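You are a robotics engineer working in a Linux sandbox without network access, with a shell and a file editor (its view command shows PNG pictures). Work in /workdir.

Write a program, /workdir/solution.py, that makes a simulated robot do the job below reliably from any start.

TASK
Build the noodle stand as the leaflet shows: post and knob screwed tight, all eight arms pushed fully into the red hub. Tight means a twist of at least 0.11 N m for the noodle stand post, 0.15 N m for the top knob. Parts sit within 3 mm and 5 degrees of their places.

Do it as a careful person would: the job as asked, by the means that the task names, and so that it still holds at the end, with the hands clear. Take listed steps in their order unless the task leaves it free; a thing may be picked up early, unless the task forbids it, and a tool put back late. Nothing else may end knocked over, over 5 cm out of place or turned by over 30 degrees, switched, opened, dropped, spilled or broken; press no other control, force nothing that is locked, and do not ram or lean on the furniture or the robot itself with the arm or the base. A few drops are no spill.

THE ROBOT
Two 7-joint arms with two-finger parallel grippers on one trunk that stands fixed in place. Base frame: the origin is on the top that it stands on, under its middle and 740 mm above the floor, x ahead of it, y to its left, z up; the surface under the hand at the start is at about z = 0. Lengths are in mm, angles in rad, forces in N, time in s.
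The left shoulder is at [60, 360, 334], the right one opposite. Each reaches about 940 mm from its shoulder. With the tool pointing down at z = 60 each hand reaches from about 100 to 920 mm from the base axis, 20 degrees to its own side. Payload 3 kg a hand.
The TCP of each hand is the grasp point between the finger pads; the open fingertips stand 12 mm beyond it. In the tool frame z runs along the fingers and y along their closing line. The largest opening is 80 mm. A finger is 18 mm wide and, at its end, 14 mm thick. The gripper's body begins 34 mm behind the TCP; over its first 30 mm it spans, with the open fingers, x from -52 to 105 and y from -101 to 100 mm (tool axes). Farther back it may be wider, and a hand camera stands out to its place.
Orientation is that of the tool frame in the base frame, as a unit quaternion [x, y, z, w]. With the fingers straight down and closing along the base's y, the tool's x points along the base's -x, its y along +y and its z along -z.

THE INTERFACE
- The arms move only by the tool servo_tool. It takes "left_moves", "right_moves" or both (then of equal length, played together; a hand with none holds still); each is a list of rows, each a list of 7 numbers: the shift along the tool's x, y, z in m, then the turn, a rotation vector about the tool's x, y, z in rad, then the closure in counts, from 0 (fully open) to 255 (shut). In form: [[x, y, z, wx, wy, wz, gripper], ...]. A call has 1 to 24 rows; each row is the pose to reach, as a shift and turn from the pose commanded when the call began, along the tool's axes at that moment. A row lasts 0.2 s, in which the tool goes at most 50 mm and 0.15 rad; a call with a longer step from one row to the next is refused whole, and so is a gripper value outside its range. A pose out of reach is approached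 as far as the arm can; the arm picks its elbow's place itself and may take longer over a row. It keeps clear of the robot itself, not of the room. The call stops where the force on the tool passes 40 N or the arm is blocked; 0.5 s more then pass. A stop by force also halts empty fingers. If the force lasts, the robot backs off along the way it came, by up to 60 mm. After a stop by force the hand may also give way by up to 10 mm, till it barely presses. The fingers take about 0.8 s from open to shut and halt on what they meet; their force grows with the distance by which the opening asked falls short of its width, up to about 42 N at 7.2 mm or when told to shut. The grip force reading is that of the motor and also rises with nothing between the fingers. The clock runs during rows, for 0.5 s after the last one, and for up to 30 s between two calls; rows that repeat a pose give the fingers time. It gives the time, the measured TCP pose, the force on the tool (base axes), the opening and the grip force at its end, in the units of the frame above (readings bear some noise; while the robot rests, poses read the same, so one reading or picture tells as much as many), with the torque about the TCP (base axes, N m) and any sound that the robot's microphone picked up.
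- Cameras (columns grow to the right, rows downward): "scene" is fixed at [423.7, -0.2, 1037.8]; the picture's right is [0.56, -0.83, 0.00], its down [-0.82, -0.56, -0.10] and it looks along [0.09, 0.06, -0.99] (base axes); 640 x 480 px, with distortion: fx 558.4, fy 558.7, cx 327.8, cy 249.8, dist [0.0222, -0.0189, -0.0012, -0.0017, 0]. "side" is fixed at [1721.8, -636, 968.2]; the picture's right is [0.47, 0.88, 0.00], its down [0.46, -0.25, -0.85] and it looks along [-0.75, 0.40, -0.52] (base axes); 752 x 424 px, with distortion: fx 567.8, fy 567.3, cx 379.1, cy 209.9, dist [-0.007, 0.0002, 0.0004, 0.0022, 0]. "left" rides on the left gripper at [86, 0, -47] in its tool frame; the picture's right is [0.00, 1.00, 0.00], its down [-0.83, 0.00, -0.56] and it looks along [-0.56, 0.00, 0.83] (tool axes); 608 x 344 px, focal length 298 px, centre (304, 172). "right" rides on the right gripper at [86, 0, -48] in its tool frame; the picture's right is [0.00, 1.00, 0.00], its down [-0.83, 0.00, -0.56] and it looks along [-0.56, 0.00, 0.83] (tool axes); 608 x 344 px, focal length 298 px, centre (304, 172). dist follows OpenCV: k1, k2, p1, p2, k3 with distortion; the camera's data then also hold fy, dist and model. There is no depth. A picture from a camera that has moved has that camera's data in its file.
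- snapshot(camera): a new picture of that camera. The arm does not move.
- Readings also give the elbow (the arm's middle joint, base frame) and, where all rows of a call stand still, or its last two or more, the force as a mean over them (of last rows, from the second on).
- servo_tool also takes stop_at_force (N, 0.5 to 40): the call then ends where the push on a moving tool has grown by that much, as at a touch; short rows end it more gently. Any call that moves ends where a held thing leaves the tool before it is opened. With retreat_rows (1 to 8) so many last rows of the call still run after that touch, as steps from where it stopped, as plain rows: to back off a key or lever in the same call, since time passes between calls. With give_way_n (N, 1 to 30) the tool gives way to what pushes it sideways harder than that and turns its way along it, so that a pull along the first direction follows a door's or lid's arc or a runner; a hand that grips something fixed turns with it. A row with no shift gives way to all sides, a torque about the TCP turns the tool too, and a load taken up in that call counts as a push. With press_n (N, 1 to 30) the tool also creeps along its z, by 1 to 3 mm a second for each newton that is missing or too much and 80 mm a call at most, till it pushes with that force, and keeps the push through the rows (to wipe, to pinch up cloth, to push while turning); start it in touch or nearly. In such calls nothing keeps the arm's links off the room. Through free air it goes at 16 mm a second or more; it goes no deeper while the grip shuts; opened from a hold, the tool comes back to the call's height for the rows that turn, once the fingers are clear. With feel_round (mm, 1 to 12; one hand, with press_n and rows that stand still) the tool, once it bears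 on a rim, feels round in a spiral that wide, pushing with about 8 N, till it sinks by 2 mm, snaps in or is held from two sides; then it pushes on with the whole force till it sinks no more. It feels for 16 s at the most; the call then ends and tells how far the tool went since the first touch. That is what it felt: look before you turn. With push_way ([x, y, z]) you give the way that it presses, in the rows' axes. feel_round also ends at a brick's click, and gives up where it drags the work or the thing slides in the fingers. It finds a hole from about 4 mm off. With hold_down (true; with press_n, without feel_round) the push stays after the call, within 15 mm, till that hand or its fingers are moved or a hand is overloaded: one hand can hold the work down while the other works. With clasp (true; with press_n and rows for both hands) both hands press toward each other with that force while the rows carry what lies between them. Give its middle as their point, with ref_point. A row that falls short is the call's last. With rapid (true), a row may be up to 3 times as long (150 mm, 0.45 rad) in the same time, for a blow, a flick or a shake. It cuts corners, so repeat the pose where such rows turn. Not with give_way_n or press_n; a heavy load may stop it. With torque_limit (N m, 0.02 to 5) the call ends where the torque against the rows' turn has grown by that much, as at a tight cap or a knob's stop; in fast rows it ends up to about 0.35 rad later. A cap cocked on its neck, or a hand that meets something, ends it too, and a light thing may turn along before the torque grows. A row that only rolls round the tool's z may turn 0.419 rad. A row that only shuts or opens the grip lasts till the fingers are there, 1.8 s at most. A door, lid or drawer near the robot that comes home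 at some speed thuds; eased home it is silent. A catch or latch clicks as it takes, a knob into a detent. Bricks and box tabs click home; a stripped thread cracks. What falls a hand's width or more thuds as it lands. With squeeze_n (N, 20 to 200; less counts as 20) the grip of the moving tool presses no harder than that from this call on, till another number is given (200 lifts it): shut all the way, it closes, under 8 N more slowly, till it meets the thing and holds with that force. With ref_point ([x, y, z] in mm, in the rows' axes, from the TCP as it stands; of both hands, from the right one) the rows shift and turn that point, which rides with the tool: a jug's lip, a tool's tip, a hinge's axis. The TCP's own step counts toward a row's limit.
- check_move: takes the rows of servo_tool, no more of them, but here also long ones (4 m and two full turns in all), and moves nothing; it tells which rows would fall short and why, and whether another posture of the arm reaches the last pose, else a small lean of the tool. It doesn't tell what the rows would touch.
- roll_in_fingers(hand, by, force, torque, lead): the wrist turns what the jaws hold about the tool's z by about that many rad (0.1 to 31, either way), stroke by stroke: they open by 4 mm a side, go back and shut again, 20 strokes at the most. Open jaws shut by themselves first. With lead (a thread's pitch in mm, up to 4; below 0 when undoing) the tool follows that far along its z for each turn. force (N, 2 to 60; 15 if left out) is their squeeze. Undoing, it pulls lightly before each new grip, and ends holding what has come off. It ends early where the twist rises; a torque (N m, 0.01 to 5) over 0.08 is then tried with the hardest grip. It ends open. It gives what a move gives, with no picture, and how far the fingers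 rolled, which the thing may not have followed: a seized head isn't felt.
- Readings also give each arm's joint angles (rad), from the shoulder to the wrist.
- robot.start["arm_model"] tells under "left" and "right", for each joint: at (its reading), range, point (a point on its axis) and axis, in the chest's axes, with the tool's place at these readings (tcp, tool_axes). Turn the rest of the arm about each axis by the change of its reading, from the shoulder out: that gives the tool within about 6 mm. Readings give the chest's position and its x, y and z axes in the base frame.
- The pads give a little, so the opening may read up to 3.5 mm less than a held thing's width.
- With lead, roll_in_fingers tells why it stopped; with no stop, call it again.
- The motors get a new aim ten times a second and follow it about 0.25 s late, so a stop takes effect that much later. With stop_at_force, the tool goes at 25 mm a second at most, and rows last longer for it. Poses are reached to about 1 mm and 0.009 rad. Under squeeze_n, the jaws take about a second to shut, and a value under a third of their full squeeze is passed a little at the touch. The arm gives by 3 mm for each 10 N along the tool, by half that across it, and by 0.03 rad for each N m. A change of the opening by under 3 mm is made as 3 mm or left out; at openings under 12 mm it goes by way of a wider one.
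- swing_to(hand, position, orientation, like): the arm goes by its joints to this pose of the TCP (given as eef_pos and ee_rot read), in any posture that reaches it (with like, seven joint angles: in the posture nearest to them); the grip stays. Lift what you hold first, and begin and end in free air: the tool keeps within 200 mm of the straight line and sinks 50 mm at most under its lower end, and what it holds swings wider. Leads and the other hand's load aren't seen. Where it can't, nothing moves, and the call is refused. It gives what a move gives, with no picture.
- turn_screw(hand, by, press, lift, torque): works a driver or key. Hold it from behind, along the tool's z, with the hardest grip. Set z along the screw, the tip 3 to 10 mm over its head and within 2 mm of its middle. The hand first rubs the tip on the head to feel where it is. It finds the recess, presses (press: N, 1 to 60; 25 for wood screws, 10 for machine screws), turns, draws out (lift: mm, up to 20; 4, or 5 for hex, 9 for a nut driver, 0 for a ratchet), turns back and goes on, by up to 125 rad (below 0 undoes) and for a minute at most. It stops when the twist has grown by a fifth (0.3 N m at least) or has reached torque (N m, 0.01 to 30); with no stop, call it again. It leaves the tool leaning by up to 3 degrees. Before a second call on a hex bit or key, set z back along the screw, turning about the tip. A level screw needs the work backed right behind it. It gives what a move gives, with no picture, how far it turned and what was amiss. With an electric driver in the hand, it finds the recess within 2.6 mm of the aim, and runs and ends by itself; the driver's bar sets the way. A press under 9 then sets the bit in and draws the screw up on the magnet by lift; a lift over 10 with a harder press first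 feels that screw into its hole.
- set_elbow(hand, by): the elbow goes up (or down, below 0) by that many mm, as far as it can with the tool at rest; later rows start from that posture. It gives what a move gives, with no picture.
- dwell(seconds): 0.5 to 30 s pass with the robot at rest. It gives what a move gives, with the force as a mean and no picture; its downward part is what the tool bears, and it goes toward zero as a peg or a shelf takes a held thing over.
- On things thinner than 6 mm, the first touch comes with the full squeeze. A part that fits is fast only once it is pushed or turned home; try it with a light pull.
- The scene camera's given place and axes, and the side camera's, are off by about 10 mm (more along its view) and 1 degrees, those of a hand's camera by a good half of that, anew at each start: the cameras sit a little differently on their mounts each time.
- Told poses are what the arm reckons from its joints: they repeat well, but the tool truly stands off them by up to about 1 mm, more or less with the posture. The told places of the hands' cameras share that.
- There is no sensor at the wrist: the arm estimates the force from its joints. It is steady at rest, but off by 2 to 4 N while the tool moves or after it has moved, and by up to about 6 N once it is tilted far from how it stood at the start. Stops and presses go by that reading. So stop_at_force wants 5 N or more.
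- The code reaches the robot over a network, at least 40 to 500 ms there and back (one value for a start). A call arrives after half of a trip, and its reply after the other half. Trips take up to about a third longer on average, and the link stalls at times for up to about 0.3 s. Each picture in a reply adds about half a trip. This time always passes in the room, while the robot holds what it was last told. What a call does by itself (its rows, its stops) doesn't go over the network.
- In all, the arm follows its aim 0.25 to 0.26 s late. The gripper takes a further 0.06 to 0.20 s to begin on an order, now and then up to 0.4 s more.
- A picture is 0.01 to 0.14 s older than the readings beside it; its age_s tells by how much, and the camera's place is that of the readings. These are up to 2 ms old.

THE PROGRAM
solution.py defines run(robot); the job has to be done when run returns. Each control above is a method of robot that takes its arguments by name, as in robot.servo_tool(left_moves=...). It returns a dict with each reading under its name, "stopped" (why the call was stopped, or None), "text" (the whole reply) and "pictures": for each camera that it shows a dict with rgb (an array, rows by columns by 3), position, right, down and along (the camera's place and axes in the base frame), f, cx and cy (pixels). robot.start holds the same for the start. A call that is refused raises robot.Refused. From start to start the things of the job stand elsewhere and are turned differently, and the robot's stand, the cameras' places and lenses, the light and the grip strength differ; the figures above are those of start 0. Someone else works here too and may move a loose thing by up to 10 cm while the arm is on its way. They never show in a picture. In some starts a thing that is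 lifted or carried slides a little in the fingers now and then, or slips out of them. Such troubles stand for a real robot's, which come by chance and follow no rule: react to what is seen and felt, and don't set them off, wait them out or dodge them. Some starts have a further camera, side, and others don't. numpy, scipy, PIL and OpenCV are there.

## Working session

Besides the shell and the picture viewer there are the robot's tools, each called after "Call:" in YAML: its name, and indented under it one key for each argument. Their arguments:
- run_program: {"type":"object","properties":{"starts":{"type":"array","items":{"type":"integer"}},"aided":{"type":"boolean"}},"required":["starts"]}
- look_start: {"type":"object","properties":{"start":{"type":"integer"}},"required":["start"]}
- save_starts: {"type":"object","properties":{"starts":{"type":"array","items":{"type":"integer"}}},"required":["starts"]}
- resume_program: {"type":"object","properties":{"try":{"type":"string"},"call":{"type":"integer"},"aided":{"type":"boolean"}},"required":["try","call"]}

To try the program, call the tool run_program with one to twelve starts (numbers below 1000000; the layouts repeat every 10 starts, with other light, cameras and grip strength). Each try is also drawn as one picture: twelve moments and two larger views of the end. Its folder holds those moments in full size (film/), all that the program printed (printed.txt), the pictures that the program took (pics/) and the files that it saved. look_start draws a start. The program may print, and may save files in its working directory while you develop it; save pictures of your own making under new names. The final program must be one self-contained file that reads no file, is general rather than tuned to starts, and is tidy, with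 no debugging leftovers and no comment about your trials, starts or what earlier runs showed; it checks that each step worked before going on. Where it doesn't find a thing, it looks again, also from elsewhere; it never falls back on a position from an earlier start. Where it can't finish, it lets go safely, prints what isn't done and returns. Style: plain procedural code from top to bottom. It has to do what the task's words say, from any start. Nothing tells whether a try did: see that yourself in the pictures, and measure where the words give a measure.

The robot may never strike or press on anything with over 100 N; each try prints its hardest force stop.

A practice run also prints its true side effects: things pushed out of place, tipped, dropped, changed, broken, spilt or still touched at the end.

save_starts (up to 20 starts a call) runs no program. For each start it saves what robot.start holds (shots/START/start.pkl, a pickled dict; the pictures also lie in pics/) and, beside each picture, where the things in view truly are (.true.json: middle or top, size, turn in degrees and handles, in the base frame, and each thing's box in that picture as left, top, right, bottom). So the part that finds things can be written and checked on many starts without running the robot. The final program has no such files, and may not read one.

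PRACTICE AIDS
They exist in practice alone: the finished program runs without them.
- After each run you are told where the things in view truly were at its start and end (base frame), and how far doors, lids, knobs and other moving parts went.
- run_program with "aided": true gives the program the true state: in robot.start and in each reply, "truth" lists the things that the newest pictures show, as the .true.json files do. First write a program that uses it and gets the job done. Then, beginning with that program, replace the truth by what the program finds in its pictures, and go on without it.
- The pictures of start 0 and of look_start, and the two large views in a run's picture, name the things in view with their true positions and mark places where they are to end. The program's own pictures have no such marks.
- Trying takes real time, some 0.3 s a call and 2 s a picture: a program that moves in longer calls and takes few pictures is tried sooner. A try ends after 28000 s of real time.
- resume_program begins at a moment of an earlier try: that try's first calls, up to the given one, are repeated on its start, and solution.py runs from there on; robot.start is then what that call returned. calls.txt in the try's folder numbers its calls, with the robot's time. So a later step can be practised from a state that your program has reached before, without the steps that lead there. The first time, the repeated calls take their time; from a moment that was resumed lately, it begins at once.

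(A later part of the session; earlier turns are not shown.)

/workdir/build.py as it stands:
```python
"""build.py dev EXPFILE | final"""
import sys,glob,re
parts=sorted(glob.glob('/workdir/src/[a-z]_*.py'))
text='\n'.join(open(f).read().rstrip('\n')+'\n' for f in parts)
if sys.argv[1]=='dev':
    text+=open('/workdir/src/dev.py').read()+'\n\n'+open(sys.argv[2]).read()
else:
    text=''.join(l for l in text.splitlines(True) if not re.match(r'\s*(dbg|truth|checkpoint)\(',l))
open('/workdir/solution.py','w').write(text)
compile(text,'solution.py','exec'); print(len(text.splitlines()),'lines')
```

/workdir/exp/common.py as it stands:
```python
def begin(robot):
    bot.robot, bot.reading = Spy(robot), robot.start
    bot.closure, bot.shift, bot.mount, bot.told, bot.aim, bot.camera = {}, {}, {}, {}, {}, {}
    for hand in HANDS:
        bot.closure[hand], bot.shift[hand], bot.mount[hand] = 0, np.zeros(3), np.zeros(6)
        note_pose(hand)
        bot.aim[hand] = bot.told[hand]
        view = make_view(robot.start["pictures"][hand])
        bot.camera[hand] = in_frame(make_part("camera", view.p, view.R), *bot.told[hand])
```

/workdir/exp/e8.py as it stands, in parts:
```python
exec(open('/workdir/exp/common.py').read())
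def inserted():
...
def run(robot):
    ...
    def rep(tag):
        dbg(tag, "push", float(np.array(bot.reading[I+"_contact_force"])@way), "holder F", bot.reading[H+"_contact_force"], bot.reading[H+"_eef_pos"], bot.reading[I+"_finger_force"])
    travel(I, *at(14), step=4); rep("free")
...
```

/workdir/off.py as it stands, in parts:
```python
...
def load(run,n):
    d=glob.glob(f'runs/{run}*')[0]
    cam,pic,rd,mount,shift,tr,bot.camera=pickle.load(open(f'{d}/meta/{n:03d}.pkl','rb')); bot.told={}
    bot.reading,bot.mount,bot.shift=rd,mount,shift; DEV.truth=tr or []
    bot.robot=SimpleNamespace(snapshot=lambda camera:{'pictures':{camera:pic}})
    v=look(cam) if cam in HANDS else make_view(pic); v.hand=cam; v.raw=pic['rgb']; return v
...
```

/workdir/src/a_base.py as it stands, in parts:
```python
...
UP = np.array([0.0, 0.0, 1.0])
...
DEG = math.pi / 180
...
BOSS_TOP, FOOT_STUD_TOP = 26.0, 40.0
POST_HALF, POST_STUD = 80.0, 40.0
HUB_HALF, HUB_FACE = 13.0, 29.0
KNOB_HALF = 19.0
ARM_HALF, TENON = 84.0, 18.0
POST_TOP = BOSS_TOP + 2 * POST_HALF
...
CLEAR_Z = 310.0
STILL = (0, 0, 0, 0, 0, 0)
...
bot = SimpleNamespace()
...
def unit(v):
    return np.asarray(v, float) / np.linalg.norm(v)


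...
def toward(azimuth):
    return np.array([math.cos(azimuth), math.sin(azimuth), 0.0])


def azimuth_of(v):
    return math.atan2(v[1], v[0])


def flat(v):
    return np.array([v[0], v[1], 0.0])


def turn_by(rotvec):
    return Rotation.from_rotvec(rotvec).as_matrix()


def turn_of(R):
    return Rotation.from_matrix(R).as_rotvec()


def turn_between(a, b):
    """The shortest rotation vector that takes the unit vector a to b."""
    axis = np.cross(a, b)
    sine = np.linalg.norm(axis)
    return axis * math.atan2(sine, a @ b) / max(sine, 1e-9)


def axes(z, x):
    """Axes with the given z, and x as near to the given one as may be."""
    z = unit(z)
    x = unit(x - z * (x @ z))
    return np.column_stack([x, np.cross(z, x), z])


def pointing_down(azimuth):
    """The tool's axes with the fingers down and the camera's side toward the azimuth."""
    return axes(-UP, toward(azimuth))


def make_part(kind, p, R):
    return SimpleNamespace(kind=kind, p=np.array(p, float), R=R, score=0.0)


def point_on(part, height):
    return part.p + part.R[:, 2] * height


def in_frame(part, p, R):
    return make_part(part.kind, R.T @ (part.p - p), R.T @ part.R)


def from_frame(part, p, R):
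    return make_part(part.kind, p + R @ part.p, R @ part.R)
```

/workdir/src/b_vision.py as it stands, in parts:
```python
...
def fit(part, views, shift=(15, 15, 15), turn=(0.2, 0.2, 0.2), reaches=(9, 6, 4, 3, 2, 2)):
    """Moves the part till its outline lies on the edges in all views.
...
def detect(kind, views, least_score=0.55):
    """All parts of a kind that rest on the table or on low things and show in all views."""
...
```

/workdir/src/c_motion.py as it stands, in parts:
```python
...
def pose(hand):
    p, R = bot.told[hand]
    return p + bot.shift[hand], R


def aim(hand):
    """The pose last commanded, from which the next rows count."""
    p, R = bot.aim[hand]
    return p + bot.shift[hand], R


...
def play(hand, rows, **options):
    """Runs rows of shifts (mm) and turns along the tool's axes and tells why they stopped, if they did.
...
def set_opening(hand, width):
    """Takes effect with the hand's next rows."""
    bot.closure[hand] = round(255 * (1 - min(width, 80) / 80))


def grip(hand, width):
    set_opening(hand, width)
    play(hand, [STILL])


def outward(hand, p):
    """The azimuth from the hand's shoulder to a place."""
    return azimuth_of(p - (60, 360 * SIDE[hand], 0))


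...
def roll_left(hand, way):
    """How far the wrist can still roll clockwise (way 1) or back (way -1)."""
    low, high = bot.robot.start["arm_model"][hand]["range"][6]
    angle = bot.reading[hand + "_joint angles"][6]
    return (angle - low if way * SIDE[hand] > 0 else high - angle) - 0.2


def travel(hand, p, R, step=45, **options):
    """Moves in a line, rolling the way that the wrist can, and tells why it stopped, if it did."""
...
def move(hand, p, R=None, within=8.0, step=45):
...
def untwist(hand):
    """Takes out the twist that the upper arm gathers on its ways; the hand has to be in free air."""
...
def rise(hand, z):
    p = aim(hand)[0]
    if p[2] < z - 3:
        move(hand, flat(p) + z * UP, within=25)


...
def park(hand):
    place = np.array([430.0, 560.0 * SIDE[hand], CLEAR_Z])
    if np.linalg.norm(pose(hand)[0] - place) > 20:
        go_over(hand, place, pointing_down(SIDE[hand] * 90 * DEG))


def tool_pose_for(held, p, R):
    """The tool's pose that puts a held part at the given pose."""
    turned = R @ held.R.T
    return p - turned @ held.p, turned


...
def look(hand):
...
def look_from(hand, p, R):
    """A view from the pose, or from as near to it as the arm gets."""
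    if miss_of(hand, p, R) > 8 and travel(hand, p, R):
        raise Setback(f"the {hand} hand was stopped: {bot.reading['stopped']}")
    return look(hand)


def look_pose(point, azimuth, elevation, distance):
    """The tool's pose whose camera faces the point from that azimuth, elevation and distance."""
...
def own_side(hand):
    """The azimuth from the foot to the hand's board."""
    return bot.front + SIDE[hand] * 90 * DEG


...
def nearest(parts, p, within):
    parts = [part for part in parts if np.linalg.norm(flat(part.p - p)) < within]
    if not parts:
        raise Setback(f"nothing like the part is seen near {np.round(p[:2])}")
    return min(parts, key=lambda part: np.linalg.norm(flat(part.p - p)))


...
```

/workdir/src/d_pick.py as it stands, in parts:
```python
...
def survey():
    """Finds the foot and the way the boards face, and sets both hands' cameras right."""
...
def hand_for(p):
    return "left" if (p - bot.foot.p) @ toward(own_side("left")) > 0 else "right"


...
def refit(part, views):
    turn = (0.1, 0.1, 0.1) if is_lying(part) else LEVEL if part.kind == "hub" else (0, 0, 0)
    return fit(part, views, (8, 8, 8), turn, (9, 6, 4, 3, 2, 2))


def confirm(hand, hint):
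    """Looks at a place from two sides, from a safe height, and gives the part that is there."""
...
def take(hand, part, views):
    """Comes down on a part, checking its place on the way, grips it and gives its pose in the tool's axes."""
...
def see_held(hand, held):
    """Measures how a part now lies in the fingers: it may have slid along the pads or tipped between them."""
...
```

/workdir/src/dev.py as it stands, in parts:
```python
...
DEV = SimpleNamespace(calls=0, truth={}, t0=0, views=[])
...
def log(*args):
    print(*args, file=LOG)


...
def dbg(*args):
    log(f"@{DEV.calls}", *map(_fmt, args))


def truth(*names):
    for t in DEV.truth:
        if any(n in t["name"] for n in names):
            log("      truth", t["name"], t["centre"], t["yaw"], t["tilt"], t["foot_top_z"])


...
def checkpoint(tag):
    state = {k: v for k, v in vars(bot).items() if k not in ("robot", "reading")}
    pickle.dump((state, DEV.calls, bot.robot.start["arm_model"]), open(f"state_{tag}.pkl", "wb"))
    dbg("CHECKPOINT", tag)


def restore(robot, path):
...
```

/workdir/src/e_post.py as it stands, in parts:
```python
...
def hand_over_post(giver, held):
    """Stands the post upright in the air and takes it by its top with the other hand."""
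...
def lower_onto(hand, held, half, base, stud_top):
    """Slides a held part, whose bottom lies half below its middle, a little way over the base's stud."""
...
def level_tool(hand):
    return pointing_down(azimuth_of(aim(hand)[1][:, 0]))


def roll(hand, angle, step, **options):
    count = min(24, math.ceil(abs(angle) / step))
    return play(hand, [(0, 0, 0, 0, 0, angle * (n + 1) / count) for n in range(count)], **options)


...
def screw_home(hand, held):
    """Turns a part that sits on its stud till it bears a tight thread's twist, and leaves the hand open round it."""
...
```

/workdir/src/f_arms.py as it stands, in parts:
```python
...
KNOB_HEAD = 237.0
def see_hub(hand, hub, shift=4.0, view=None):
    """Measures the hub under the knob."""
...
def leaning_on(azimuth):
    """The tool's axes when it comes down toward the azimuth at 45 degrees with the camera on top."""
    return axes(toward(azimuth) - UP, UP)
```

```bash
cd /workdir && cat runs/020*/log.txt | cut -c1-250
```

```text
   252 410.0 r6 [569.8, -222.6, 199.1] F[-1.1, 0.4, 0.7] T[0.1, -0.16, -0.11] w11.0 q0.426,-1.96  | 
@252 free push -1.026 holder F [-0.700, -1.200, 1.300] [481.800, -121.300, 236.500] 19.900
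   253 411.8 r6 [567.9, -220.5, 199.8] F[3.3, -4.6, -0.4] T[0.05, -0.17, -0.09] w11.0 q0.428,-1.953  | 
@253 9 push 5.634 holder F [-3.700, 1.900, 0.800] [480.900, -120.200, 236.800] 19.600
   254 413.1 r1 [567.2, -218.6, 199.4] F[-1.6, -0.3, 0.9] T[0.12, -0.26, -0.06] w40.0 q0.429,-1.951  | 
@254 open push -0.830 holder F [-1.800, 0.500, 0.200] [481.600, -120.700, 236.800] 0.000
   255 414.9 r2 [625.3, -285.5, 198.5] F[-1.6, 0.2, 1.7] T[0.13, -0.07, 0.03] w40.0 q0.41,-2.053  | 
   256 snap left
      ARM [545.0, -193.0, 196.0] 92 [186.0, 207.0] r 95.7 ([482.0, -121.0, 199.0], 0)
   257 417.1 r1 [626.1, -286.8, 199.4] F[-1.9, 0.6, 1.8] T[0.07, -0.13, 0.02] w0.0 q0.41,-2.056  | 
   258 418.1 r1 [609.6, -268.6, 199.8] F[-1.2, 0.2, 0.4] T[0.13, -0.11, -0.06] w0.0 q0.428,-2.035  | 
@258 before push -0.942 holder F [-1.500, 0.600, 0.300] [481.600, -120.700, 236.700] 15.800
   259 420.7 r10 [604.3, -263.0, 200.3] F[2.3, -5.5, 0.8] T[0.04, -0.26, 0.03] w0.0 q0.433,-2.025  | 
@259 8 push 5.651 holder F [-3.400, 2.900, 0.100] [481.200, -120.100, 236.500] 15.000
   260 snap left
      ARM [544.0, -193.0, 197.0] 92 [187.0, 207.0] r 95.0 ([482.0, -121.0, 199.0], 0)
   261 421.8 r1 [613.0, -271.8, 198.8] F[-1.6, -0.4, 1.5] T[0.03, -0.03, 0.11] w0.0 q0.424,-2.044  | 
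   262 snap left
      ARM [545.0, -193.0, 196.0] 92 [186.0, 207.0] r 95.7 ([482.0, -121.0, 199.0], 0)
   263 422.9 r1 [609.8, -267.5, 199.0] F[-1.0, -1.8, 1.0] T[0.4, -0.03, -0.1] w0.0 q0.428,-2.035  | 
@263 before push 0.693 holder F [-2.000, 1.600, 0.100] [481.600, -120.600, 236.900] 15.300
   264 425.9 r12 [603.7, -262.6, 199.8] F[5.2, -8.5, 1.0] T[0.17, -0.22, -0.13] w0.0 q0.433,-2.023  | 
@264 12 push 9.819 holder F [-5.700, 5.500, 0.300] [480.500, -119.600, 236.500] 14.700
   265 snap left
      ARM [544.0, -192.0, 197.0] 92 [187.0, 206.0] r 95.7 ([481.0, -120.0, 199.0], 0)
   266 427.0 r1 [611.7, -269.1, 198.9] F[-0.8, -0.2, 0.8] T[0.07, -0.08, -0.17] w0.0 q0.426,-2.037  | 
   267 snap left
      ARM [545.0, -193.0, 196.0] 92 [186.0, 207.0] r 95.7 ([482.0, -121.0, 200.0], 0)
   268 428.1 r1 [609.5, -268.0, 198.5] F[-1.4, -0.3, 0.6] T[-0.02, -0.25, -0.03] w0.0 q0.426,-2.032  | 
@268 before push -0.698 holder F [-1.300, 2.200, 1.100] [481.700, -120.800, 237.000] 15.300
   269 431.5 r14 [603.0, -262.3, 200.5] F[7.8, -8.1, 0.0] T[0.11, -0.11, -0.01] w0.0 q0.431,-2.019  | 
@269 16 push 11.233 holder F [-5.600, 7.000, 1.700] [480.100, -119.100, 236.700] 15.000
   270 snap left
      ARM [543.0, -191.0, 197.0] 92 [188.0, 206.0] r 94.3 ([481.0, -120.0, 199.0], 0)
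   271 432.6 r1 [610.8, -268.4, 197.5] F[-0.5, -0.1, 1.4] T[0.0, 0.03, 0.09] w0.0 q0.426,-2.039  | 
   272 snap left
      ARM [545.0, -192.0, 196.0] 93 [186.0, 207.0] r 94.9 ([482.0, -121.0, 200.0], 0)
   273 433.7 r1 [609.4, -267.9, 199.6] F[-0.5, 0.1, 1.0] T[0.03, 0.04, 0.04] w0.0 q0.428,-2.039  | 
@273 before push -0.405 holder F [-1.100, 2.400, 1.800] [481.500, -120.700, 237.000] 15.500
   274 437.4 r15 [602.9, -261.4, 201.5] F[8.3, -10.4, 1.6] T[0.07, -0.02, 0.04] w0.0 q0.431,-2.018  | 
@274 20 push 13.291 holder F [-6.700, 8.400, 1.800] [479.800, -118.700, 236.500] 15.100
   275 snap left
      ARM [543.0, -191.0, 197.0] 92 [188.0, 206.0] r 95.7 ([480.0, -119.0, 199.0], 0)
   276 438.6 r1 [610.2, -267.8, 197.1] F[-1.9, 0.7, 1.9] T[0.13, -0.15, 0.09] w0.0 q0.424,-2.039  | 
   277 snap left
      ARM [545.0, -192.0, 196.0] 93 [185.0, 207.0] r 94.9 ([482.0, -121.0, 200.0], 1)
   278 439.6 r1 [609.7, -267.9, 199.4] F[-1.1, 1.1, 1.7] T[-0.11, -0.12, -0.07] w0.0 q0.426,-2.035  | 
@278 before push -1.552 holder F [-2.000, 2.100, 2.000] [481.700, -120.300, 237.300] 15.200
   279 443.9 r18 [602.6, -260.8, 200.6] F[10.3, -11.7, 0.7] T[-0.04, -0.04, -0.05] w0.0 q0.431,-2.014  | 
@279 25 push 15.588 holder F [-9.100, 9.000, 2.400] [479.400, -118.300, 236.400] 15.000
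   280 snap left
      ARM [543.0, -190.0, 197.0] 92 [187.0, 206.0] r 94.9 ([480.0, -119.0, 199.0], 0)
   281 445.0 r1 [609.0, -266.5, 198.0] F[-0.5, 0.1, 0.9] T[0.14, -0.14, 0.07] w0.0 q0.426,-2.044  | 
   282 445.8 r1 [613.0, -272.4, 199.0] F[-0.5, -0.3, 0.0] T[0.24, -0.12, 0.02] w0.0 q0.419,-2.035  | 
   283 snap left
      ARM [545.0, -192.0, 196.0] 93 [185.0, 207.0] r 94.9 ([482.0, -121.0, 200.0], 1)
```

```bash
cd /workdir && python3 - <<'E'
import pickle,glob
for run in ('015','016','019'):
  for f in sorted(glob.glob(f'runs/{run}*/meta/*.pkl')):
    cam,pic,rd,*_=pickle.load(open(f,'rb'))
    s=[(h,rd[h+'_gripper_width'],rd[h+'_finger_force']) for h in ('left','right') if rd[h+'_finger_force']>1]
    if s: print(run,f[-7:-4],s,end='; ')
E
ls v | head -80; grep -h "^ *[0-9]* [0-9.]* [lr]" runs/0{09,10,11,12}*/log.txt | grep -o "w[0-9.]*" | sort | uniq -c | sort -rn | head
```

```text
015 048 [('right', 25.5, 20.4)]; 015 052 [('right', 25.5, 19.8)]; 015 060 [('left', 25.3, 19.9)]; 015 062 [('left', 25.3, 20.0)]; 015 063 [('left', 25.3, 20.0)]; 015 065 [('left', 25.3, 20.0)]; 015 115 [('left', 58.0, 19.9)]; 015 118 [('left', 58.0, 20.4)]; 015 119 [('left', 58.0, 20.4)]; 015 121 [('left', 58.0, 20.5)]; 015 143 [('left', 30.4, 19.8)]; 015 147 [('left', 30.6, 20.1)]; 015 148 [('left', 30.6, 20.1)]; 015 150 [('left', 30.6, 20.4)]; 016 236 [('right', 11.0, 20.2)]; 016 238 [('right', 11.0, 20.2)]; 016 243 [('right', 11.0, 20.1)]; 016 244 [('right', 11.0, 20.1)]; 019 247 [('left', 30.6, 20.2), ('right', 11.0, 19.9)]; 019 250 [('left', 30.6, 19.9), ('right', 11.0, 20.0)]; 019 251 [('left', 30.6, 19.9), ('right', 11.0, 20.0)]; 019 253 [('left', 30.6, 19.6), ('right', 11.0, 19.6)]; 019 256 [('left', 30.6, 20.4), ('right', 11.0, 19.5)]; 019 259 [('left', 30.6, 20.1), ('right',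 11.0, 20.0)]; 019 262 [('left', 30.6, 19.8), ('right', 11.0, 19.9)]; 019 265 [('left', 30.6, 19.6), ('right', 11.0, 20.0)]; 019 268 [('left', 30.6, 20.2), ('right', 11.0, 20.3)]; 019 271 [('left', 30.6, 20.3), ('right', 11.0, 19.9)]; 019 274 [('left', 30.6, 19.6), ('right', 11.5, 19.9)]; 019 277 [('left', 30.6, 20.0), ('right', 11.3, 19.6)]; 019 278 [('left', 30.6, 20.0), ('right', 11.3, 19.6)]; 019 279 [('left', 30.6, 20.0), ('right', 11.3, 19.6)]; 019 282 [('left', 30.6, 19.6)]; 019 284 [('left', 30.6, 20.6)]; a.png
b.png
c.png
     84 w25.0
     53 w24.9
     45 w80.0
     24 w35.9
     13 w46.0
     11 w
     10 w50.0
      8 w24.8
      6 w25.2
      5 w60.2
```

```bash
cd /workdir && python3 - <<'E'
import pickle,glob
for d in sorted(glob.glob('runs/0*')):
  out=set()
  for f in sorted(glob.glob(f'{d}/meta/*.pkl')):
    rd=pickle.load(open(f,'rb'))[2]
    out|={(h[0],round(rd[h+'_gripper_width']),round(rd[h+'_finger_force'])) for h in ('left','right') if rd[h+'_finger_force']>1}
  print(d,sorted(out)[:6])
E
grep -rh -i "finger_force\|grip force" runs/00[2-7]*/printed.txt | head -5 | cut -c1-300; ls runs/002_start4/pics | head -30
```

```text
runs/002_start4 []
runs/003_start3 []
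runs/004_start4 []
runs/005_start3 []
runs/006_start3 []
runs/007_start3 []
runs/008_start0 []
runs/008_start2 []
runs/008_start3 []
runs/008_start5 []
runs/009_start0 [('l', 25, 42), ('r', 25, 42)]
runs/009_start2 [('l', 25, 34), ('r', 25, 34)]
runs/010_start2 [('l', 25, 33), ('l', 25, 34)]
runs/011_start0 [('l', 25, 41), ('l', 25, 42), ('l', 25, 43)]
runs/012_start0 [('l', 25, 42)]
runs/013_start3 [('l', 25, 20), ('l', 25, 21), ('l', 30, 19), ('l', 30, 20), ('l', 30, 21), ('l', 31, 20)]
runs/014_start3 []
runs/015_start3 [('l', 25, 20), ('l', 30, 20), ('l', 31, 20), ('l', 58, 20), ('r', 26, 20)]
runs/016_start3 [('r', 11, 20)]
runs/017_start3 []
runs/018_start3 [('r', 11, 20)]
runs/019_start3 [('l', 31, 20), ('l', 31, 21), ('r', 11, 20), ('r', 12, 20)]
runs/020_start3 [('l', 31, 20), ('l', 31, 21), ('r', 0, 15), ('r', 0, 16)]
left_finger_force: 0.0
right_finger_force: 0.0
left_finger_force: 0.1
right_finger_force: 0.1
left_finger_force: 0.1
000_left.json
000_left.png
000_right.json
000_right.png
000_scene.json
000_scene.png
000_side.json
000_side.png
```

```bash
cd /workdir && cat >> exp/common.py <<'E'
def inserted():
    hub=[t for t in DEV.truth if 'hub' in t['name']]
    for t in DEV.truth:
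        if 'drying' in t['name'] and t['centre'][2]>100:
            log("      ARM", t['centre'], t['tilt'], t['foot_top_z'], "r", hub and round(float(np.hypot(*(np.array(t['centre'])-hub[0]['centre'])[:2])),1), hub and (hub[0]['centre'], hub[0]['tilt']))
def first_stages():
    survey(); checkpoint("survey")
    part, views = confirm("right", bot.hints["post"][0])
    held = take("right", part, views)
    held = hand_over_post("right", held)
    h = "left"
    held = lower_onto(h, see_held(h, held), POST_HALF, bot.foot, FOOT_STUD_TOP)
    screw_home(h, held); rise(h, CLEAR_Z); checkpoint("post")
    part, views = confirm(h, bot.hints["hub"][0])
    held = take(h, part, views)
    rise(h, 80); held = see_held(h, held)
    held = lower_onto(h, held, HUB_HALF, make_part("stand", bot.foot.p, np.eye(3)), POST_TOP+POST_STUD)
    p = aim(h)[0]; travel(h, p - UP*(from_frame(held,*pose(h)).p[2]-POST_TOP-HUB_HALF-3), aim(h)[1], step=4, stop_at_force=7)
    play(h,[STILL]*6,press_n=6)
    hub = from_frame(held, *pose(h)); dbg(hub)
    grip(h, 76); rise(h, CLEAR_Z); bot.hub = hub; look(h); truth("hub","foot"); checkpoint("hub")
    part, views = confirm(h, bot.hints["knob"][0])
    held = take(h, part, views)
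    rise(h, 80); held = see_held(h, held)
    held = lower_onto(h, held, KNOB_HALF, hub, POST_TOP+POST_STUD)
    screw_home(h, held); look(h); truth("knob","foot","hub"); checkpoint("knob")
E
cat > exp/e9.py <<'E'
exec(open('/workdir/exp/common.py').read())
def run(robot):
    begin(robot); first_stages()
    H, I = "left", "right"
    hub = bot.hub; hub.p[:2] = bot.foot.p[:2]; hub.p[2] = 199
    A = outward(H, hub.p)
    grip(H, 70)
    head = lambda: flat(hub.p) + KNOB_HEAD*UP
    move(H, head() + 130*UP, level_tool(H)); untwist(H); dbg(bot.reading[H+"_joint angles"])
    move(H, head() + 30*UP, pointing_down(A + 150*DEG))
    hub = see_hub(H, hub); truth("hub")
    angle = (azimuth_of(hub.R[:,0]) - A) % (45*DEG)
    move(H, head(), pointing_down(A + 90*DEG + angle))
    grip(H, 0)
    roll(H, angle, 0.1)
    grip(H, 70)
    hub.R = axes(UP, toward(A))
    hub = see_hub(H, hub); truth("hub")
    move(H, head() + 10*UP, pointing_down(A))
    move(H, head(), leaning_on(A)); dbg(bot.reading[H+"_joint angles"])
    grip(H, 0)
    hub = see_hub(H, hub); truth("hub")
    hint = min([a for a in bot.hints["arm"] if hand_for(a.p) == I], key=lambda a: np.linalg.norm(a.p-hub.p))
    part, views = confirm(I, hint)
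    held = take(I, part, views); dbg("held", held)
    way = toward(azimuth_of(hub.R[:,0]))
    def at(r):
        R = pointing_down(azimuth_of(way))
        arm = from_frame(held, np.zeros(3), R)
        return tool_pose_for(held, hub.p + way*(r+ARM_HALF), turn_by(turn_between(arm.R[:,2], -way)) @ arm.R)
    def rep(tag):
        dbg(tag, "push", float(np.array(bot.reading[I+"_contact_force"])@way), "holder F", bot.reading[H+"_contact_force"], bot.reading[H+"_eef_pos"], bot.reading[I+"_finger_force"])
    rise(I, 60)
    move(I, aim(I)[0] + 40*toward(own_side(I)))
    rise(I, 199)
    move(I, *at(200)); move(I, *at(36))
    v = look(H); inserted()
    arm = from_frame(held, *pose(I)); dbg("arm by I", arm, point_on(arm, 84))
    arm = fit(arm, [v], (4,4,.5), (.01,.01,.03)); dbg("arm by H", arm, point_on(arm, 84))
    held = in_frame(arm, *pose(I))
    move(I, *at(33))
    bot.hub, bot.held = hub, held
    checkpoint("front")
    travel(I, *at(14), step=3); rep("free")
    for r in range(12, -9, -2):
        stop = travel(I, *at(r)); rep(r)
        if stop or np.array(bot.reading[I+"_contact_force"])@way > 28: break
    look(H); inserted()
    for r in range(r+2, 16, 2):
        if np.array(bot.reading[I+"_contact_force"])@way < 5: break
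        travel(I, *at(r)); rep(r)
    grip(I, 40); rep("open")
    move(I, aim(I)[0] + 90*way); look(H); inserted()
E
python3 build.py dev exp/e9.py
```

```text
1000 lines
```

Call:
run_program:
  starts: [0]
  aided: true

```text
start 0: the program crashed; ended at 195 s after 129 calls; force stops 0; side effects: none; picture: runs/021_start0/film.png
truly, at the start (base frame, mm): noodle stand foot middle [434.0, -7.0, 20.0], turned 112.0 degrees; arm hub middle [242.0, 79.0, 22.0], turned 135.0 degrees; drying arm middle [695.0, -112.0, 23.0], turned 48.0 degrees; drying arm middle [666.0, -143.0, 23.0], turned 48.0 degrees; drying arm middle [638.0, -174.0, 23.0], turned 48.0 degrees; drying arm middle [610.0, -205.0, 23.0], turned 48.0 degrees; drying arm middle [332.0, 263.0, 23.0], turned -135.0 degrees; drying arm middle [302.0, 233.0, 23.0], turned -135.0 degrees; drying arm middle [273.0, 204.0, 23.0], turned -135.0 degrees; drying arm middle [243.0, 174.0, 23.0], turned -135.0 degrees; noodle stand post middle [575.0, -256.0, 30.0], turned 48.0 degrees; top knob middle [166.0, 183.0, 28.0], turned -173.0 degrees; left noodle board middle [626.0, -193.0, 13.0], turned 138.0 degrees; right noodle board middle [254.0, 191.0, 11.0], turned 135.0 degrees; small yellow t-shirt middle [528.0, -574.0, 38.0], its own corners (two of the hem, then the upper outer ends) [[519.0, -566.0, 27.0], [523.0, -589.0, 5.0], [585.0, -548.0, 5.0], [499.0, -661.0, 7.0]], the middle of its top edge [566.0, -622.0, 5.0], 18% lying open
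truly, at the end (base frame, mm): noodle stand foot middle [435.0, -7.0, 20.0], turned 110.0 degrees; arm hub middle [434.0, -7.0, 199.0], turned -134.0 degrees; drying arm middle [694.0, -113.0, 23.0], turned 48.0 degrees; drying arm middle [666.0, -144.0, 23.0], turned 48.0 degrees; drying arm middle [638.0, -175.0, 23.0], turned 48.0 degrees; drying arm middle [609.0, -206.0, 23.0], turned 48.0 degrees; drying arm middle [332.0, 263.0, 23.0], turned -135.0 degrees; drying arm middle [302.0, 233.0, 23.0], turned -135.0 degrees; drying arm middle [273.0, 204.0, 23.0], turned -135.0 degrees; drying arm middle [243.0, 174.0, 23.0], turned -135.0 degrees; noodle stand post middle [435.0, -7.0, 126.0], turned -136.0 degrees; top knob middle [166.0, 183.0, 28.0], turned -173.0 degrees; right noodle board middle [254.0, 191.0, 11.0], turned 135.0 degrees; small yellow t-shirt middle [528.0, -574.0, 38.0], its own corners (two of the hem, then the upper outer ends) [[519.0, -566.0, 27.0], [523.0, -589.0, 5.0], [585.0, -548.0, 5.0], [499.0, -661.0, 7.0]], the middle of its top edge [566.0, -622.0, 5.0], 18% lying open; ironing basket middle [536.0, -577.0, 23.0], turned -135.0 degrees
Traceback (most recent call last):
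  File "solution.py", line 950, in run
    begin(robot); first_stages()
                  ~~~~~~~~~~~~^^
  File "<string>", line 32, in first_stages
  File "solution.py", line 665, in take
    move(hand, flat(p) + UP * pose(hand)[0][2], R)
    ~~~~^^^^^^^^^^^^^^^^^^^^^^^^^^^^^^^^^^^^^^^^^^
  File "solution.py", line 449, in move
    raise Setback(f"the {hand} hand does not reach {np.round(p)}")
<run_path>.Setback: the left hand does not reach [167. 185. 267.]
```

```bash
cd /workdir && grep -E "^@|ARM|out of reach|stopped" runs/021*/log.txt | grep -v -E "twist (-|0.0)|take 120|confirm" | cut -c1-200
```

```text
@17 calibrate left [4.8  6.15 2.23] [ 0.22 -0.12 -0.  ] <foot [433.88  -5.73  -0.46] z[-0.0, 0.0, 1.0] xaz-0.0 s0.81>
@32 calibrate right [ 1.27 -0.95 -0.73] [-0.19 -0.13 -0.24] <foot [433.79  -8.27  -0.66] z[0.0, -0.0, 1.0] xaz0.0 s0.84>
@32 survey 45.844 <foot [433.88  -5.73   0.  ] z[0.0, 0.0, 1.0] xaz0.0 s0.00> {'left': array([0.  , 0.  , 0.46]), 'right': array([0.08, 2.54, 0.66])} [14.36  2.52  0.  ]
@32 CHECKPOINT survey
@42 take 45 <post [ 590.16 -269.09   31.37] z[-0.739, 0.674, 0.008] xaz-125.7 s0.77>
@49 held <post [-0.34  0.    0.1 ] z[-1.0, 0.001, 0.001] xaz90.9 s0.00> -> <post [-0.71 -1.65 -0.16] z[-1.0, -0.001, -0.015] xaz77.2 s0.85>
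@52 post by giver <post [455.14 -27.09 189.38] z[-0.002, 0.001, 1.0] xaz-48.1 s0.00>
@53 post by taker <post [452.25 -28.55 189.84] z[-0.017, 0.02, 1.0] xaz-48.1 s0.68>
   55 83.1 l9 [451.3, -26.9, 274.2] F[0.6, -0.2, 0.1] T[-0.14, 0.04, 0.24] w50.0 q0.564,0.038 {'stop_at_force': 5} | stopped in row 9 (left hand): the force on the tool changed by as much as was asked
@61 held <post [ 0.63  0.33 86.  ] z[-0.002, -0.003, -1.0] xaz-176.1 s0.00> -> <post [ 0.23  0.8  85.24] z[-0.004, -0.004, -1.0] xaz-176.1 s0.77>
@63 below <foot [433.57  -6.32  -0.08] z[0.0, -0.0, 1.0] xaz-0.0 s0.98>
@64 held <post [ 0.23  0.8  85.24] z[-0.004, -0.004, -1.0] xaz-176.1 s0.77> -> <post [-0.12  0.8  85.54] z[-0.007, -0.004, -1.0] xaz-176.1 s0.60>
@66 below <foot [433.85  -6.43  -0.17] z[0.0, -0.0, 1.0] xaz-0.0 s0.98>
@68 peck [0.000, 0.000] [ 0.5  -0.35 30.62]
@70 first stroke sank 1.100
   90 148.6 l24 [434.7, -7.3, 191.9] F[0.6, -0.7, 1.4] T[0.08, 0.0, 0.02] w24.8 q0.775,-2.327 {'press_n': 9, 'torque_limit': 0.4} | stopped in row 21 (left hand): the torque grew by the amount asked; 
@92 twist 0.250
@94 CHECKPOINT post
@104 take 45 <hub [242.2   80.49  22.62] z[-0.0, -0.0, 1.0] xaz45.1 s0.88>
@110 held <hub [0.13 0.01 2.84] z[0.001, -0.002, -1.0] xaz-0.0 s0.00> -> <hub [-0.52  0.53  2.82] z[0.0, -0.001, -1.0] xaz-0.1 s0.98>
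@113 below <stand [434.09  -6.06  -0.32] z[0.0, -0.0, 1.0] xaz0.0 s0.83>
@114 held <hub [-0.52  0.53  2.82] z[0.0, -0.001, -1.0] xaz-0.1 s0.98> -> <hub [-0.4   0.57  2.89] z[0.001, -0.002, -1.0] xaz-0.1 s0.98>
@116 below <stand [434.19  -6.18  -0.58] z[-0.0, -0.0, 1.0] xaz0.0 s0.94>
@118 peck [0.000, 0.000] [  0.55   0.01 212.87]
@120 <hub [434.77  -6.36 199.77] z[0.002, -0.002, 1.0] xaz136.1 s0.00>
@123 CHECKPOINT hub
   126 192.1 l11 [228.6, 214.7, 266.9] F[1.9, -1.0, 1.0] T[0.13, 0.07, 0.08] w75.7 q0.93,-2.852  | left hand out of reach, approached as far as the arm can: row 2 (row 2: joint 2, 4 at its end (1 is a
   128 193.7 l5 [185.3, 193.1, 267.4] F[1.5, -0.5, -0.5] T[0.07, 0.26, -0.06] w53.7 q0.88,-2.365  | left hand out of reach, approached as far as the arm can: row 4 (row 4: the arm would meet the robot
   129 194.5 l2 [185.4, 193.0, 267.4] F[1.5, -0.5, -0.5] T[0.08, 0.26, -0.05] w53.7 q0.88,-2.368  | left hand out of reach, approached as far as the arm can: row 1 (row 1: the arm would meet the robot
```

```bash
cd /workdir && ls runs | tail -3 && tail -12 runs/021*/log.txt | cut -c1-420 && cat shots/0/pics/000_scene.true.json | python3 -c "
import json,sys
d=json.load(sys.stdin)
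for t in d['things']: print(t['name'],t['centre'],t['size'],t['yaw'])" | grep -v drying
```

```text
019_start3
020_start3
021_start0
   122 186.4 l3 [433.8, -5.6, 307.9] F[0.8, -1.0, -0.6] T[-0.04, -0.04, -0.08] w75.7 q1.426,-0.428  | 
   123 snap left
      truth noodle stand foot [435.0, -7.0, 20.0] 110.0 0 [0.0, 40.0]
      truth arm hub [434.0, -7.0, 199.0] -134.0 0 [186.0, 212.0]
@123 CHECKPOINT hub
   124 191.0 l19 [236.2, 207.0, 266.0] F[0.4, -1.2, 0.3] T[0.04, -0.06, 0.02] w75.7 q0.923,-2.974  | 
   125 snap left
   126 192.1 l11 [228.6, 214.7, 266.9] F[1.9, -1.0, 1.0] T[0.13, 0.07, 0.08] w75.7 q0.93,-2.852  | left hand out of reach, approached as far as the arm can: row 2 (row 2: joint 2, 4 at its end (1 is at the shoulder); short by 6.0 mm and 0.052 rad)
   127 snap left
@127 confirm <knob [158.63 191.83  24.  ] z[0.0, 0.0, 1.0] xaz-0.0 s0.97> [<knob [166.95 184.59  29.81] z[-0.0, -0.0, 1.0] xaz-0.0 s0.91>]
   128 193.7 l5 [185.3, 193.1, 267.4] F[1.5, -0.5, -0.5] T[0.07, 0.26, -0.06] w53.7 q0.88,-2.365  | left hand out of reach, approached as far as the arm can: row 4 (row 4: the arm would meet the robot's body; short by 6.0 mm and 0.035 rad)
   129 194.5 l2 [185.4, 193.0, 267.4] F[1.5, -0.5, -0.5] T[0.08, 0.26, -0.05] w53.7 q0.88,-2.368  | left hand out of reach, approached as far as the arm can: row 1 (row 1: the arm would meet the robot's body; short by 10.0 mm and 0.07 rad)
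noodle stand foot [434.0, -7.0, 20.0] [170.0, 170.0, 40.0] 112.0
arm hub [242.0, 79.0, 22.0] [58.0, 58.0, 26.0] 135.0
noodle stand post [575.0, -256.0, 30.0] [26.0, 26.0, 200.0] 48.0
top knob [166.0, 183.0, 28.0] [32.0, 32.0, 38.0] -173.0
left noodle board [626.0, -193.0, 13.0] [260.0, 250.0, 26.0] 138.0
right noodle board [254.0, 191.0, 11.0] [260.0, 250.0, 21.0] 135.0Traceback (most recent call last):
  File "<string>", line 4, in <module>
    for t in d['things']: print(t['name'],t['centre'],t['size'],t['yaw'])
                                                      ~^^^^^^^^
KeyError: 'size'
```

View /workdir/runs/021_start0/film.png

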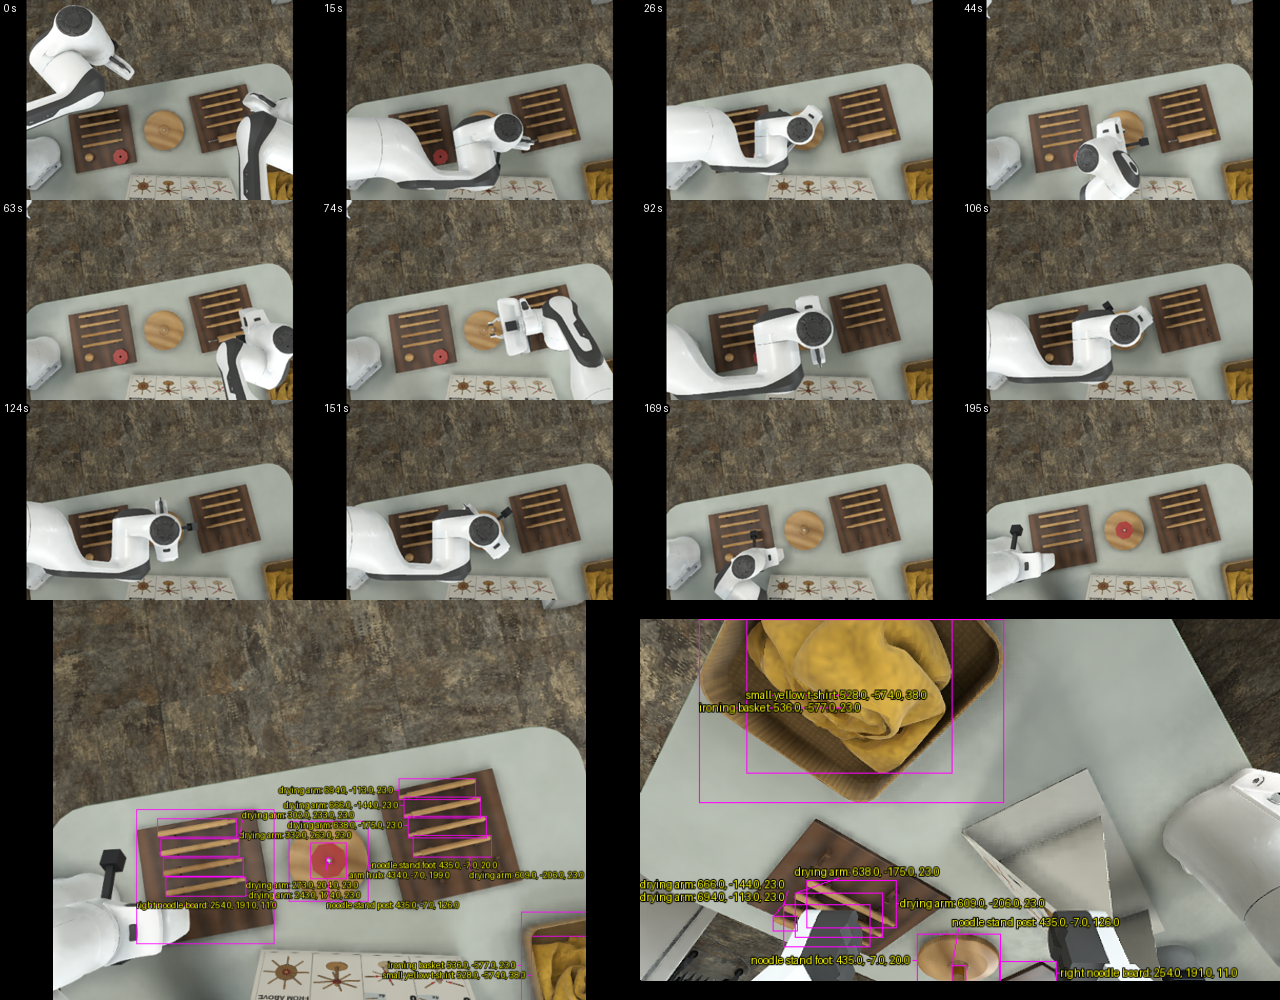

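```bash
cd /workdir && python3 - <<'E'
s=open('exp/e9.py').read()
s=s.replace('''    begin(robot); first_stages()
''','''    restore(robot, "/workdir/runs/021_start0/state_hub.pkl")
    h = "left"; S = np.array([60,360,0.])
    untwist(h)
    move(h, S + 420*toward(-45*DEG) + 310*UP, pointing_down(45*DEG))
    for cam in (-45, 0, 45, 90, 135):
        for z in (310, 150, 23):
            p0, R0 = aim(h); R = pointing_down(cam*DEG)
            rows = [[0,0,0,*turn_of(R0.T@R).tolist(),0]]+[[*(R0.T@(S + r*toward(-45*DEG) + z*UP - p0)/1000).tolist(), *turn_of(R0.T@R).tolist(), 0] for r in range(400,170,-10)]
            r = bot.robot.check_move(left_moves=rows)
            dbg("probe", cam, z, r["text"][:200])
    dbg(list(r.keys()), r["stopped"])
    park(h)
    h = "right"; hub = bot.hub
    part, views = confirm(h, bot.hints["knob"][0])
    held = take(h, part, views)
    rise(h, 80); held = see_held(h, held)
    held = lower_onto(h, held, KNOB_HALF, hub, POST_TOP+POST_STUD)
    screw_home(h, held); look(h); truth("knob","foot","hub"); checkpoint("knob")
    rise(h, CLEAR_Z); park(h)
''').replace('''    grip(H, 70)
    head = lambda: flat(hub.p) + KNOB_HEAD*UP
    move(H, head() + 130*UP, level_tool(H)); untwist(H);''','''    grip(H, 70)
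    head = lambda: flat(hub.p) + KNOB_HEAD*UP
    move(H, head() + 130*UP, pointing_down(A + 150*DEG)); untwist(H);''')
open('exp/e9.py','w').write(s)
E
python3 build.py dev exp/e9.py
```

```text
1018 lines
```

Call:
resume_program:
  try: "021_start0"
  call: 123
  aided: true

```text
start 0: the program crashed; ended at 205 s after 24 calls; force stops 0; side effects: none; picture: runs/022_start0/film.png
truly, at the start (base frame, mm): noodle stand foot middle [434.0, -7.0, 20.0], turned 112.0 degrees; arm hub middle [242.0, 79.0, 22.0], turned 135.0 degrees; drying arm middle [695.0, -112.0, 23.0], turned 48.0 degrees; drying arm middle [666.0, -143.0, 23.0], turned 48.0 degrees; drying arm middle [638.0, -174.0, 23.0], turned 48.0 degrees; drying arm middle [610.0, -205.0, 23.0], turned 48.0 degrees; drying arm middle [332.0, 263.0, 23.0], turned -135.0 degrees; drying arm middle [302.0, 233.0, 23.0], turned -135.0 degrees; drying arm middle [273.0, 204.0, 23.0], turned -135.0 degrees; drying arm middle [243.0, 174.0, 23.0], turned -135.0 degrees; noodle stand post middle [575.0, -256.0, 30.0], turned 48.0 degrees; top knob middle [166.0, 183.0, 28.0], turned -173.0 degrees; left noodle board middle [626.0, -193.0, 13.0], turned 138.0 degrees; right noodle board middle [254.0, 191.0, 11.0], turned 135.0 degrees; small yellow t-shirt middle [528.0, -574.0, 38.0], its own corners (two of the hem, then the upper outer ends) [[519.0, -566.0, 27.0], [523.0, -589.0, 5.0], [585.0, -548.0, 5.0], [499.0, -661.0, 7.0]], the middle of its top edge [566.0, -622.0, 5.0], 18% lying open
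truly, at the end (base frame, mm): noodle stand foot middle [435.0, -7.0, 20.0], turned 110.0 degrees; arm hub middle [434.0, -7.0, 199.0], turned -134.0 degrees; drying arm middle [694.0, -113.0, 23.0], turned 48.0 degrees; drying arm middle [666.0, -144.0, 23.0], turned 48.0 degrees; drying arm middle [638.0, -175.0, 23.0], turned 48.0 degrees; drying arm middle [609.0, -206.0, 23.0], turned 48.0 degrees; drying arm middle [332.0, 263.0, 23.0], turned -135.0 degrees; drying arm middle [302.0, 233.0, 23.0], turned -135.0 degrees; drying arm middle [273.0, 204.0, 23.0], turned -135.0 degrees; drying arm middle [243.0, 174.0, 23.0], turned -135.0 degrees; noodle stand post middle [435.0, -7.0, 126.0], turned -136.0 degrees; top knob middle [166.0, 183.0, 28.0], turned -173.0 degrees; right noodle board middle [254.0, 191.0, 11.0], turned 135.0 degrees
Traceback (most recent call last):
  File "solution.py", line 964, in run
    held = take(h, part, views)
  File "solution.py", line 665, in take
    move(hand, flat(p) + UP * pose(hand)[0][2], R)
    ~~~~^^^^^^^^^^^^^^^^^^^^^^^^^^^^^^^^^^^^^^^^^^
  File "solution.py", line 449, in move
    raise Setback(f"the {hand} hand does not reach {np.round(p)}")
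<run_path>.Setback: the right hand does not reach [167. 185. 268.]
```

```bash
cd /workdir && grep -E "^@|ARM|out of reach|stopped" runs/022*/log.txt | grep -v -E "twist (-|0.0)|take 120|confirm|held|below" | cut -c1-230
```

```text
@126 probe -45 310 every row is in reach
@127 probe -45 150 left hand would fall short: row 15, 16, 17, 18, 19, 20, 21, 22, 23, 24 (row 15: the arm would meet the robot's body; short by 6.0 mm and 0.0 rad; another posture of the arm reaches the last pose)
@128 probe -45 23 every row is in reach
@129 probe 0 310 every row is in reach
@130 probe 0 150 left hand would fall short: row 17, 18, 19, 20, 21, 22, 23, 24 (row 17: joint 2, 4 at its end (1 is at the shoulder); short by 8.0 mm and 0.0 rad; another posture of the arm reaches the last pose)
@131 probe 0 23 every row is in reach
@132 probe 45 310 every row is in reach
@133 probe 45 150 left hand would fall short: row 17, 18, 19, 20, 21, 22, 23, 24 (row 17: joint 2, 4 at its end (1 is at the shoulder); short by 8.0 mm and 0.0 rad; another posture of the arm reaches the last pose)
@134 probe 45 23 left hand would fall short: row 22, 23, 24 (row 22: the arm would meet the robot's body; short by 9.0 mm and 0.0 rad; no clear posture reaches the last pose from here; it does with the tool turned by 
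@135 probe 90 310 every row is in reach
@136 probe 90 150 left hand would fall short: row 17, 18, 19, 20, 21, 22, 23, 24 (row 17: joint 2, 4 at its end (1 is at the shoulder); short by 8.0 mm and 0.0 rad; another posture of the arm reaches the last pose)
@137 probe 90 23 every row is in reach
@138 probe 135 310 every row is in reach
@139 probe 135 150 left hand would fall short: row 17, 18, 19, 20, 21, 22, 23, 24 (row 17: joint 2, 4 at its end (1 is at the shoulder); short by 8.0 mm and 0.0 rad; another posture of the arm reaches the last pose)
@140 probe 135 23 left hand would fall short: row 21, 22, 23, 24 (row 21: the arm would meet the robot's body; short by 4.0 mm and 0.0 rad; no clear posture reaches the last pose from here; it does with the tool turned
@140 [stopped, text, left hand would fall short, truth, pictures] None
   144 202.6 r11 [213.2, 227.3, 267.0] F[1.1, -1.2, 2.4] T[0.04, 0.04, -0.04] w60.2 q2.135,-2.663  | right hand out of reach, approached as far as the arm can: row 5 (row 5: the arm would meet the other arm; short by 8.0 mm and 0.
   146 204.1 r3 [213.2, 227.2, 267.0] F[1.1, -1.2, 2.3] T[0.04, 0.04, -0.03] w54.2 q2.135,-2.663  | right hand out of reach, approached as far as the arm can: row 1 (row 1: the arm would meet the other arm; short by 22.0 mm and 0.
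   147 204.9 r3 [213.2, 227.2, 267.0] F[1.1, -1.2, 2.3] T[0.04, 0.03, -0.03] w54.2 q2.135,-2.663  | right hand out of reach, approached as far as the arm can: row 1 (row 1: the arm would meet the other arm; short by 22.0 mm and 0.
```

```bash
cd /workdir && python3 - <<'E'
import json,numpy as np
for n in range(10):
    d=json.load(open(f'shots/{n}/pics/000_scene.true.json'))['things']
    foot=[t for t in d if 'foot' in t['name']][0]['centre']
    out=[]
    for t in d:
        if any(k in t['name'] for k in ('drying','knob','hub','post','foot')):
            c=np.array(t['centre'][:2]); 
            out.append(f"{t['name'].split()[-1][:4]}({c[0]:.0f},{c[1]:.0f}) L{np.hypot(*(c-(60,360))):.0f} R{np.hypot(*(c-(60,-360))):.0f}")
    if n in (0,1,2,8): print(n,' | '.join(out))
s=open('exp/e9.py').read()
a=s.index('    for cam in (-45'); b=s.index('    rise(h, 80); held')
s=s[:a]+'''    hub = bot.hub; hint = bot.hints["knob"][0]
    views = [look_from(h, *look_pose(hint.p, az*DEG, 50*DEG, 340)) for az in (-40, 20)]
    part = nearest(detect("knob", views), hint.p, 100); dbg(part)
    def rq(): dbg(bot.reading[h+"_joint angles"], bot.reading[h+"_elbow"])
    R = pointing_down(0); stage = S + 320*unit(flat(part.p - S))
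    set_opening(h, 54)
    move(h, stage + 270*UP, R); rq(); move(h, stage + 70*UP, R); rq()
    move(h, flat(part.p) + 68*UP, R); rq()
    part = refit(part, views + [look(h)]); dbg(part)
    move(h, part.p + 7*UP, R); rq(); grip(h, 0)
    held = in_frame(part, *pose(h)); held.p[1] = 0
    rise(h, 68); move(h, stage + 70*UP, R); rq()
'''+s[b:]
s=s.replace("    rise(h, CLEAR_Z); park(h)\n","    rise(h, CLEAR_Z)\n")
open('exp/e9.py','w').write(s)
E
python3 build.py dev exp/e9.py
```

```text
0 foot(434,-7) L524 R514 | hub(242,79) L335 R475 | arm(695,-112) L791 R682 | arm(666,-143) L788 R644 | arm(638,-174) L787 R607 | arm(610,-205) L788 R571 | arm(332,263) L289 R680 | arm(302,233) L273 R640 | arm(273,204) L264 R603 | arm(243,174) L261 R564 | post(575,-256) L803 R525 | knob(166,183) L206 R553
1 foot(466,20) L530 R556 | hub(204,63) L330 R447 | arm(694,-102) L784 R684 | arm(666,-133) L781 R647 | arm(638,-164) L780 R610 | arm(610,-195) L781 R574 | arm(328,257) L287 R673 | arm(298,227) L273 R633 | arm(268,198) L264 R596 | arm(238,168) L262 R557 | post(576,-247) L797 R528 | knob(117,148) L220 R511
2 foot(572,-129) L708 R562 | hub(404,126) L416 R595 | arm(627,-393) L943 R568 | arm(585,-392) L917 R526 | arm(543,-391) L893 R484 | arm(501,-390) L870 R442 | arm(619,148) L598 R755 | arm(577,148) L559 R725 | arm(535,148) L520 R695 | arm(493,148) L482 R667 | post(440,-398) L848 R382 | knob(418,270) L369 R725
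8 foot(572,-128) L707 R562 | hub(430,-10) L523 R509 | arm(625,-430) L971 R569 | arm(583,-428) L946 R527 | arm(541,-427) L922 R486 | arm(499,-425) L899 R444 | arm(621,101) L618 R726 | arm(579,101) L580 R694 | arm(537,101) L543 R663 | arm(495,101) L506 R634 | post(438,-432) L878 R385 | knob(674,152) L648 R799
1019 lines
```

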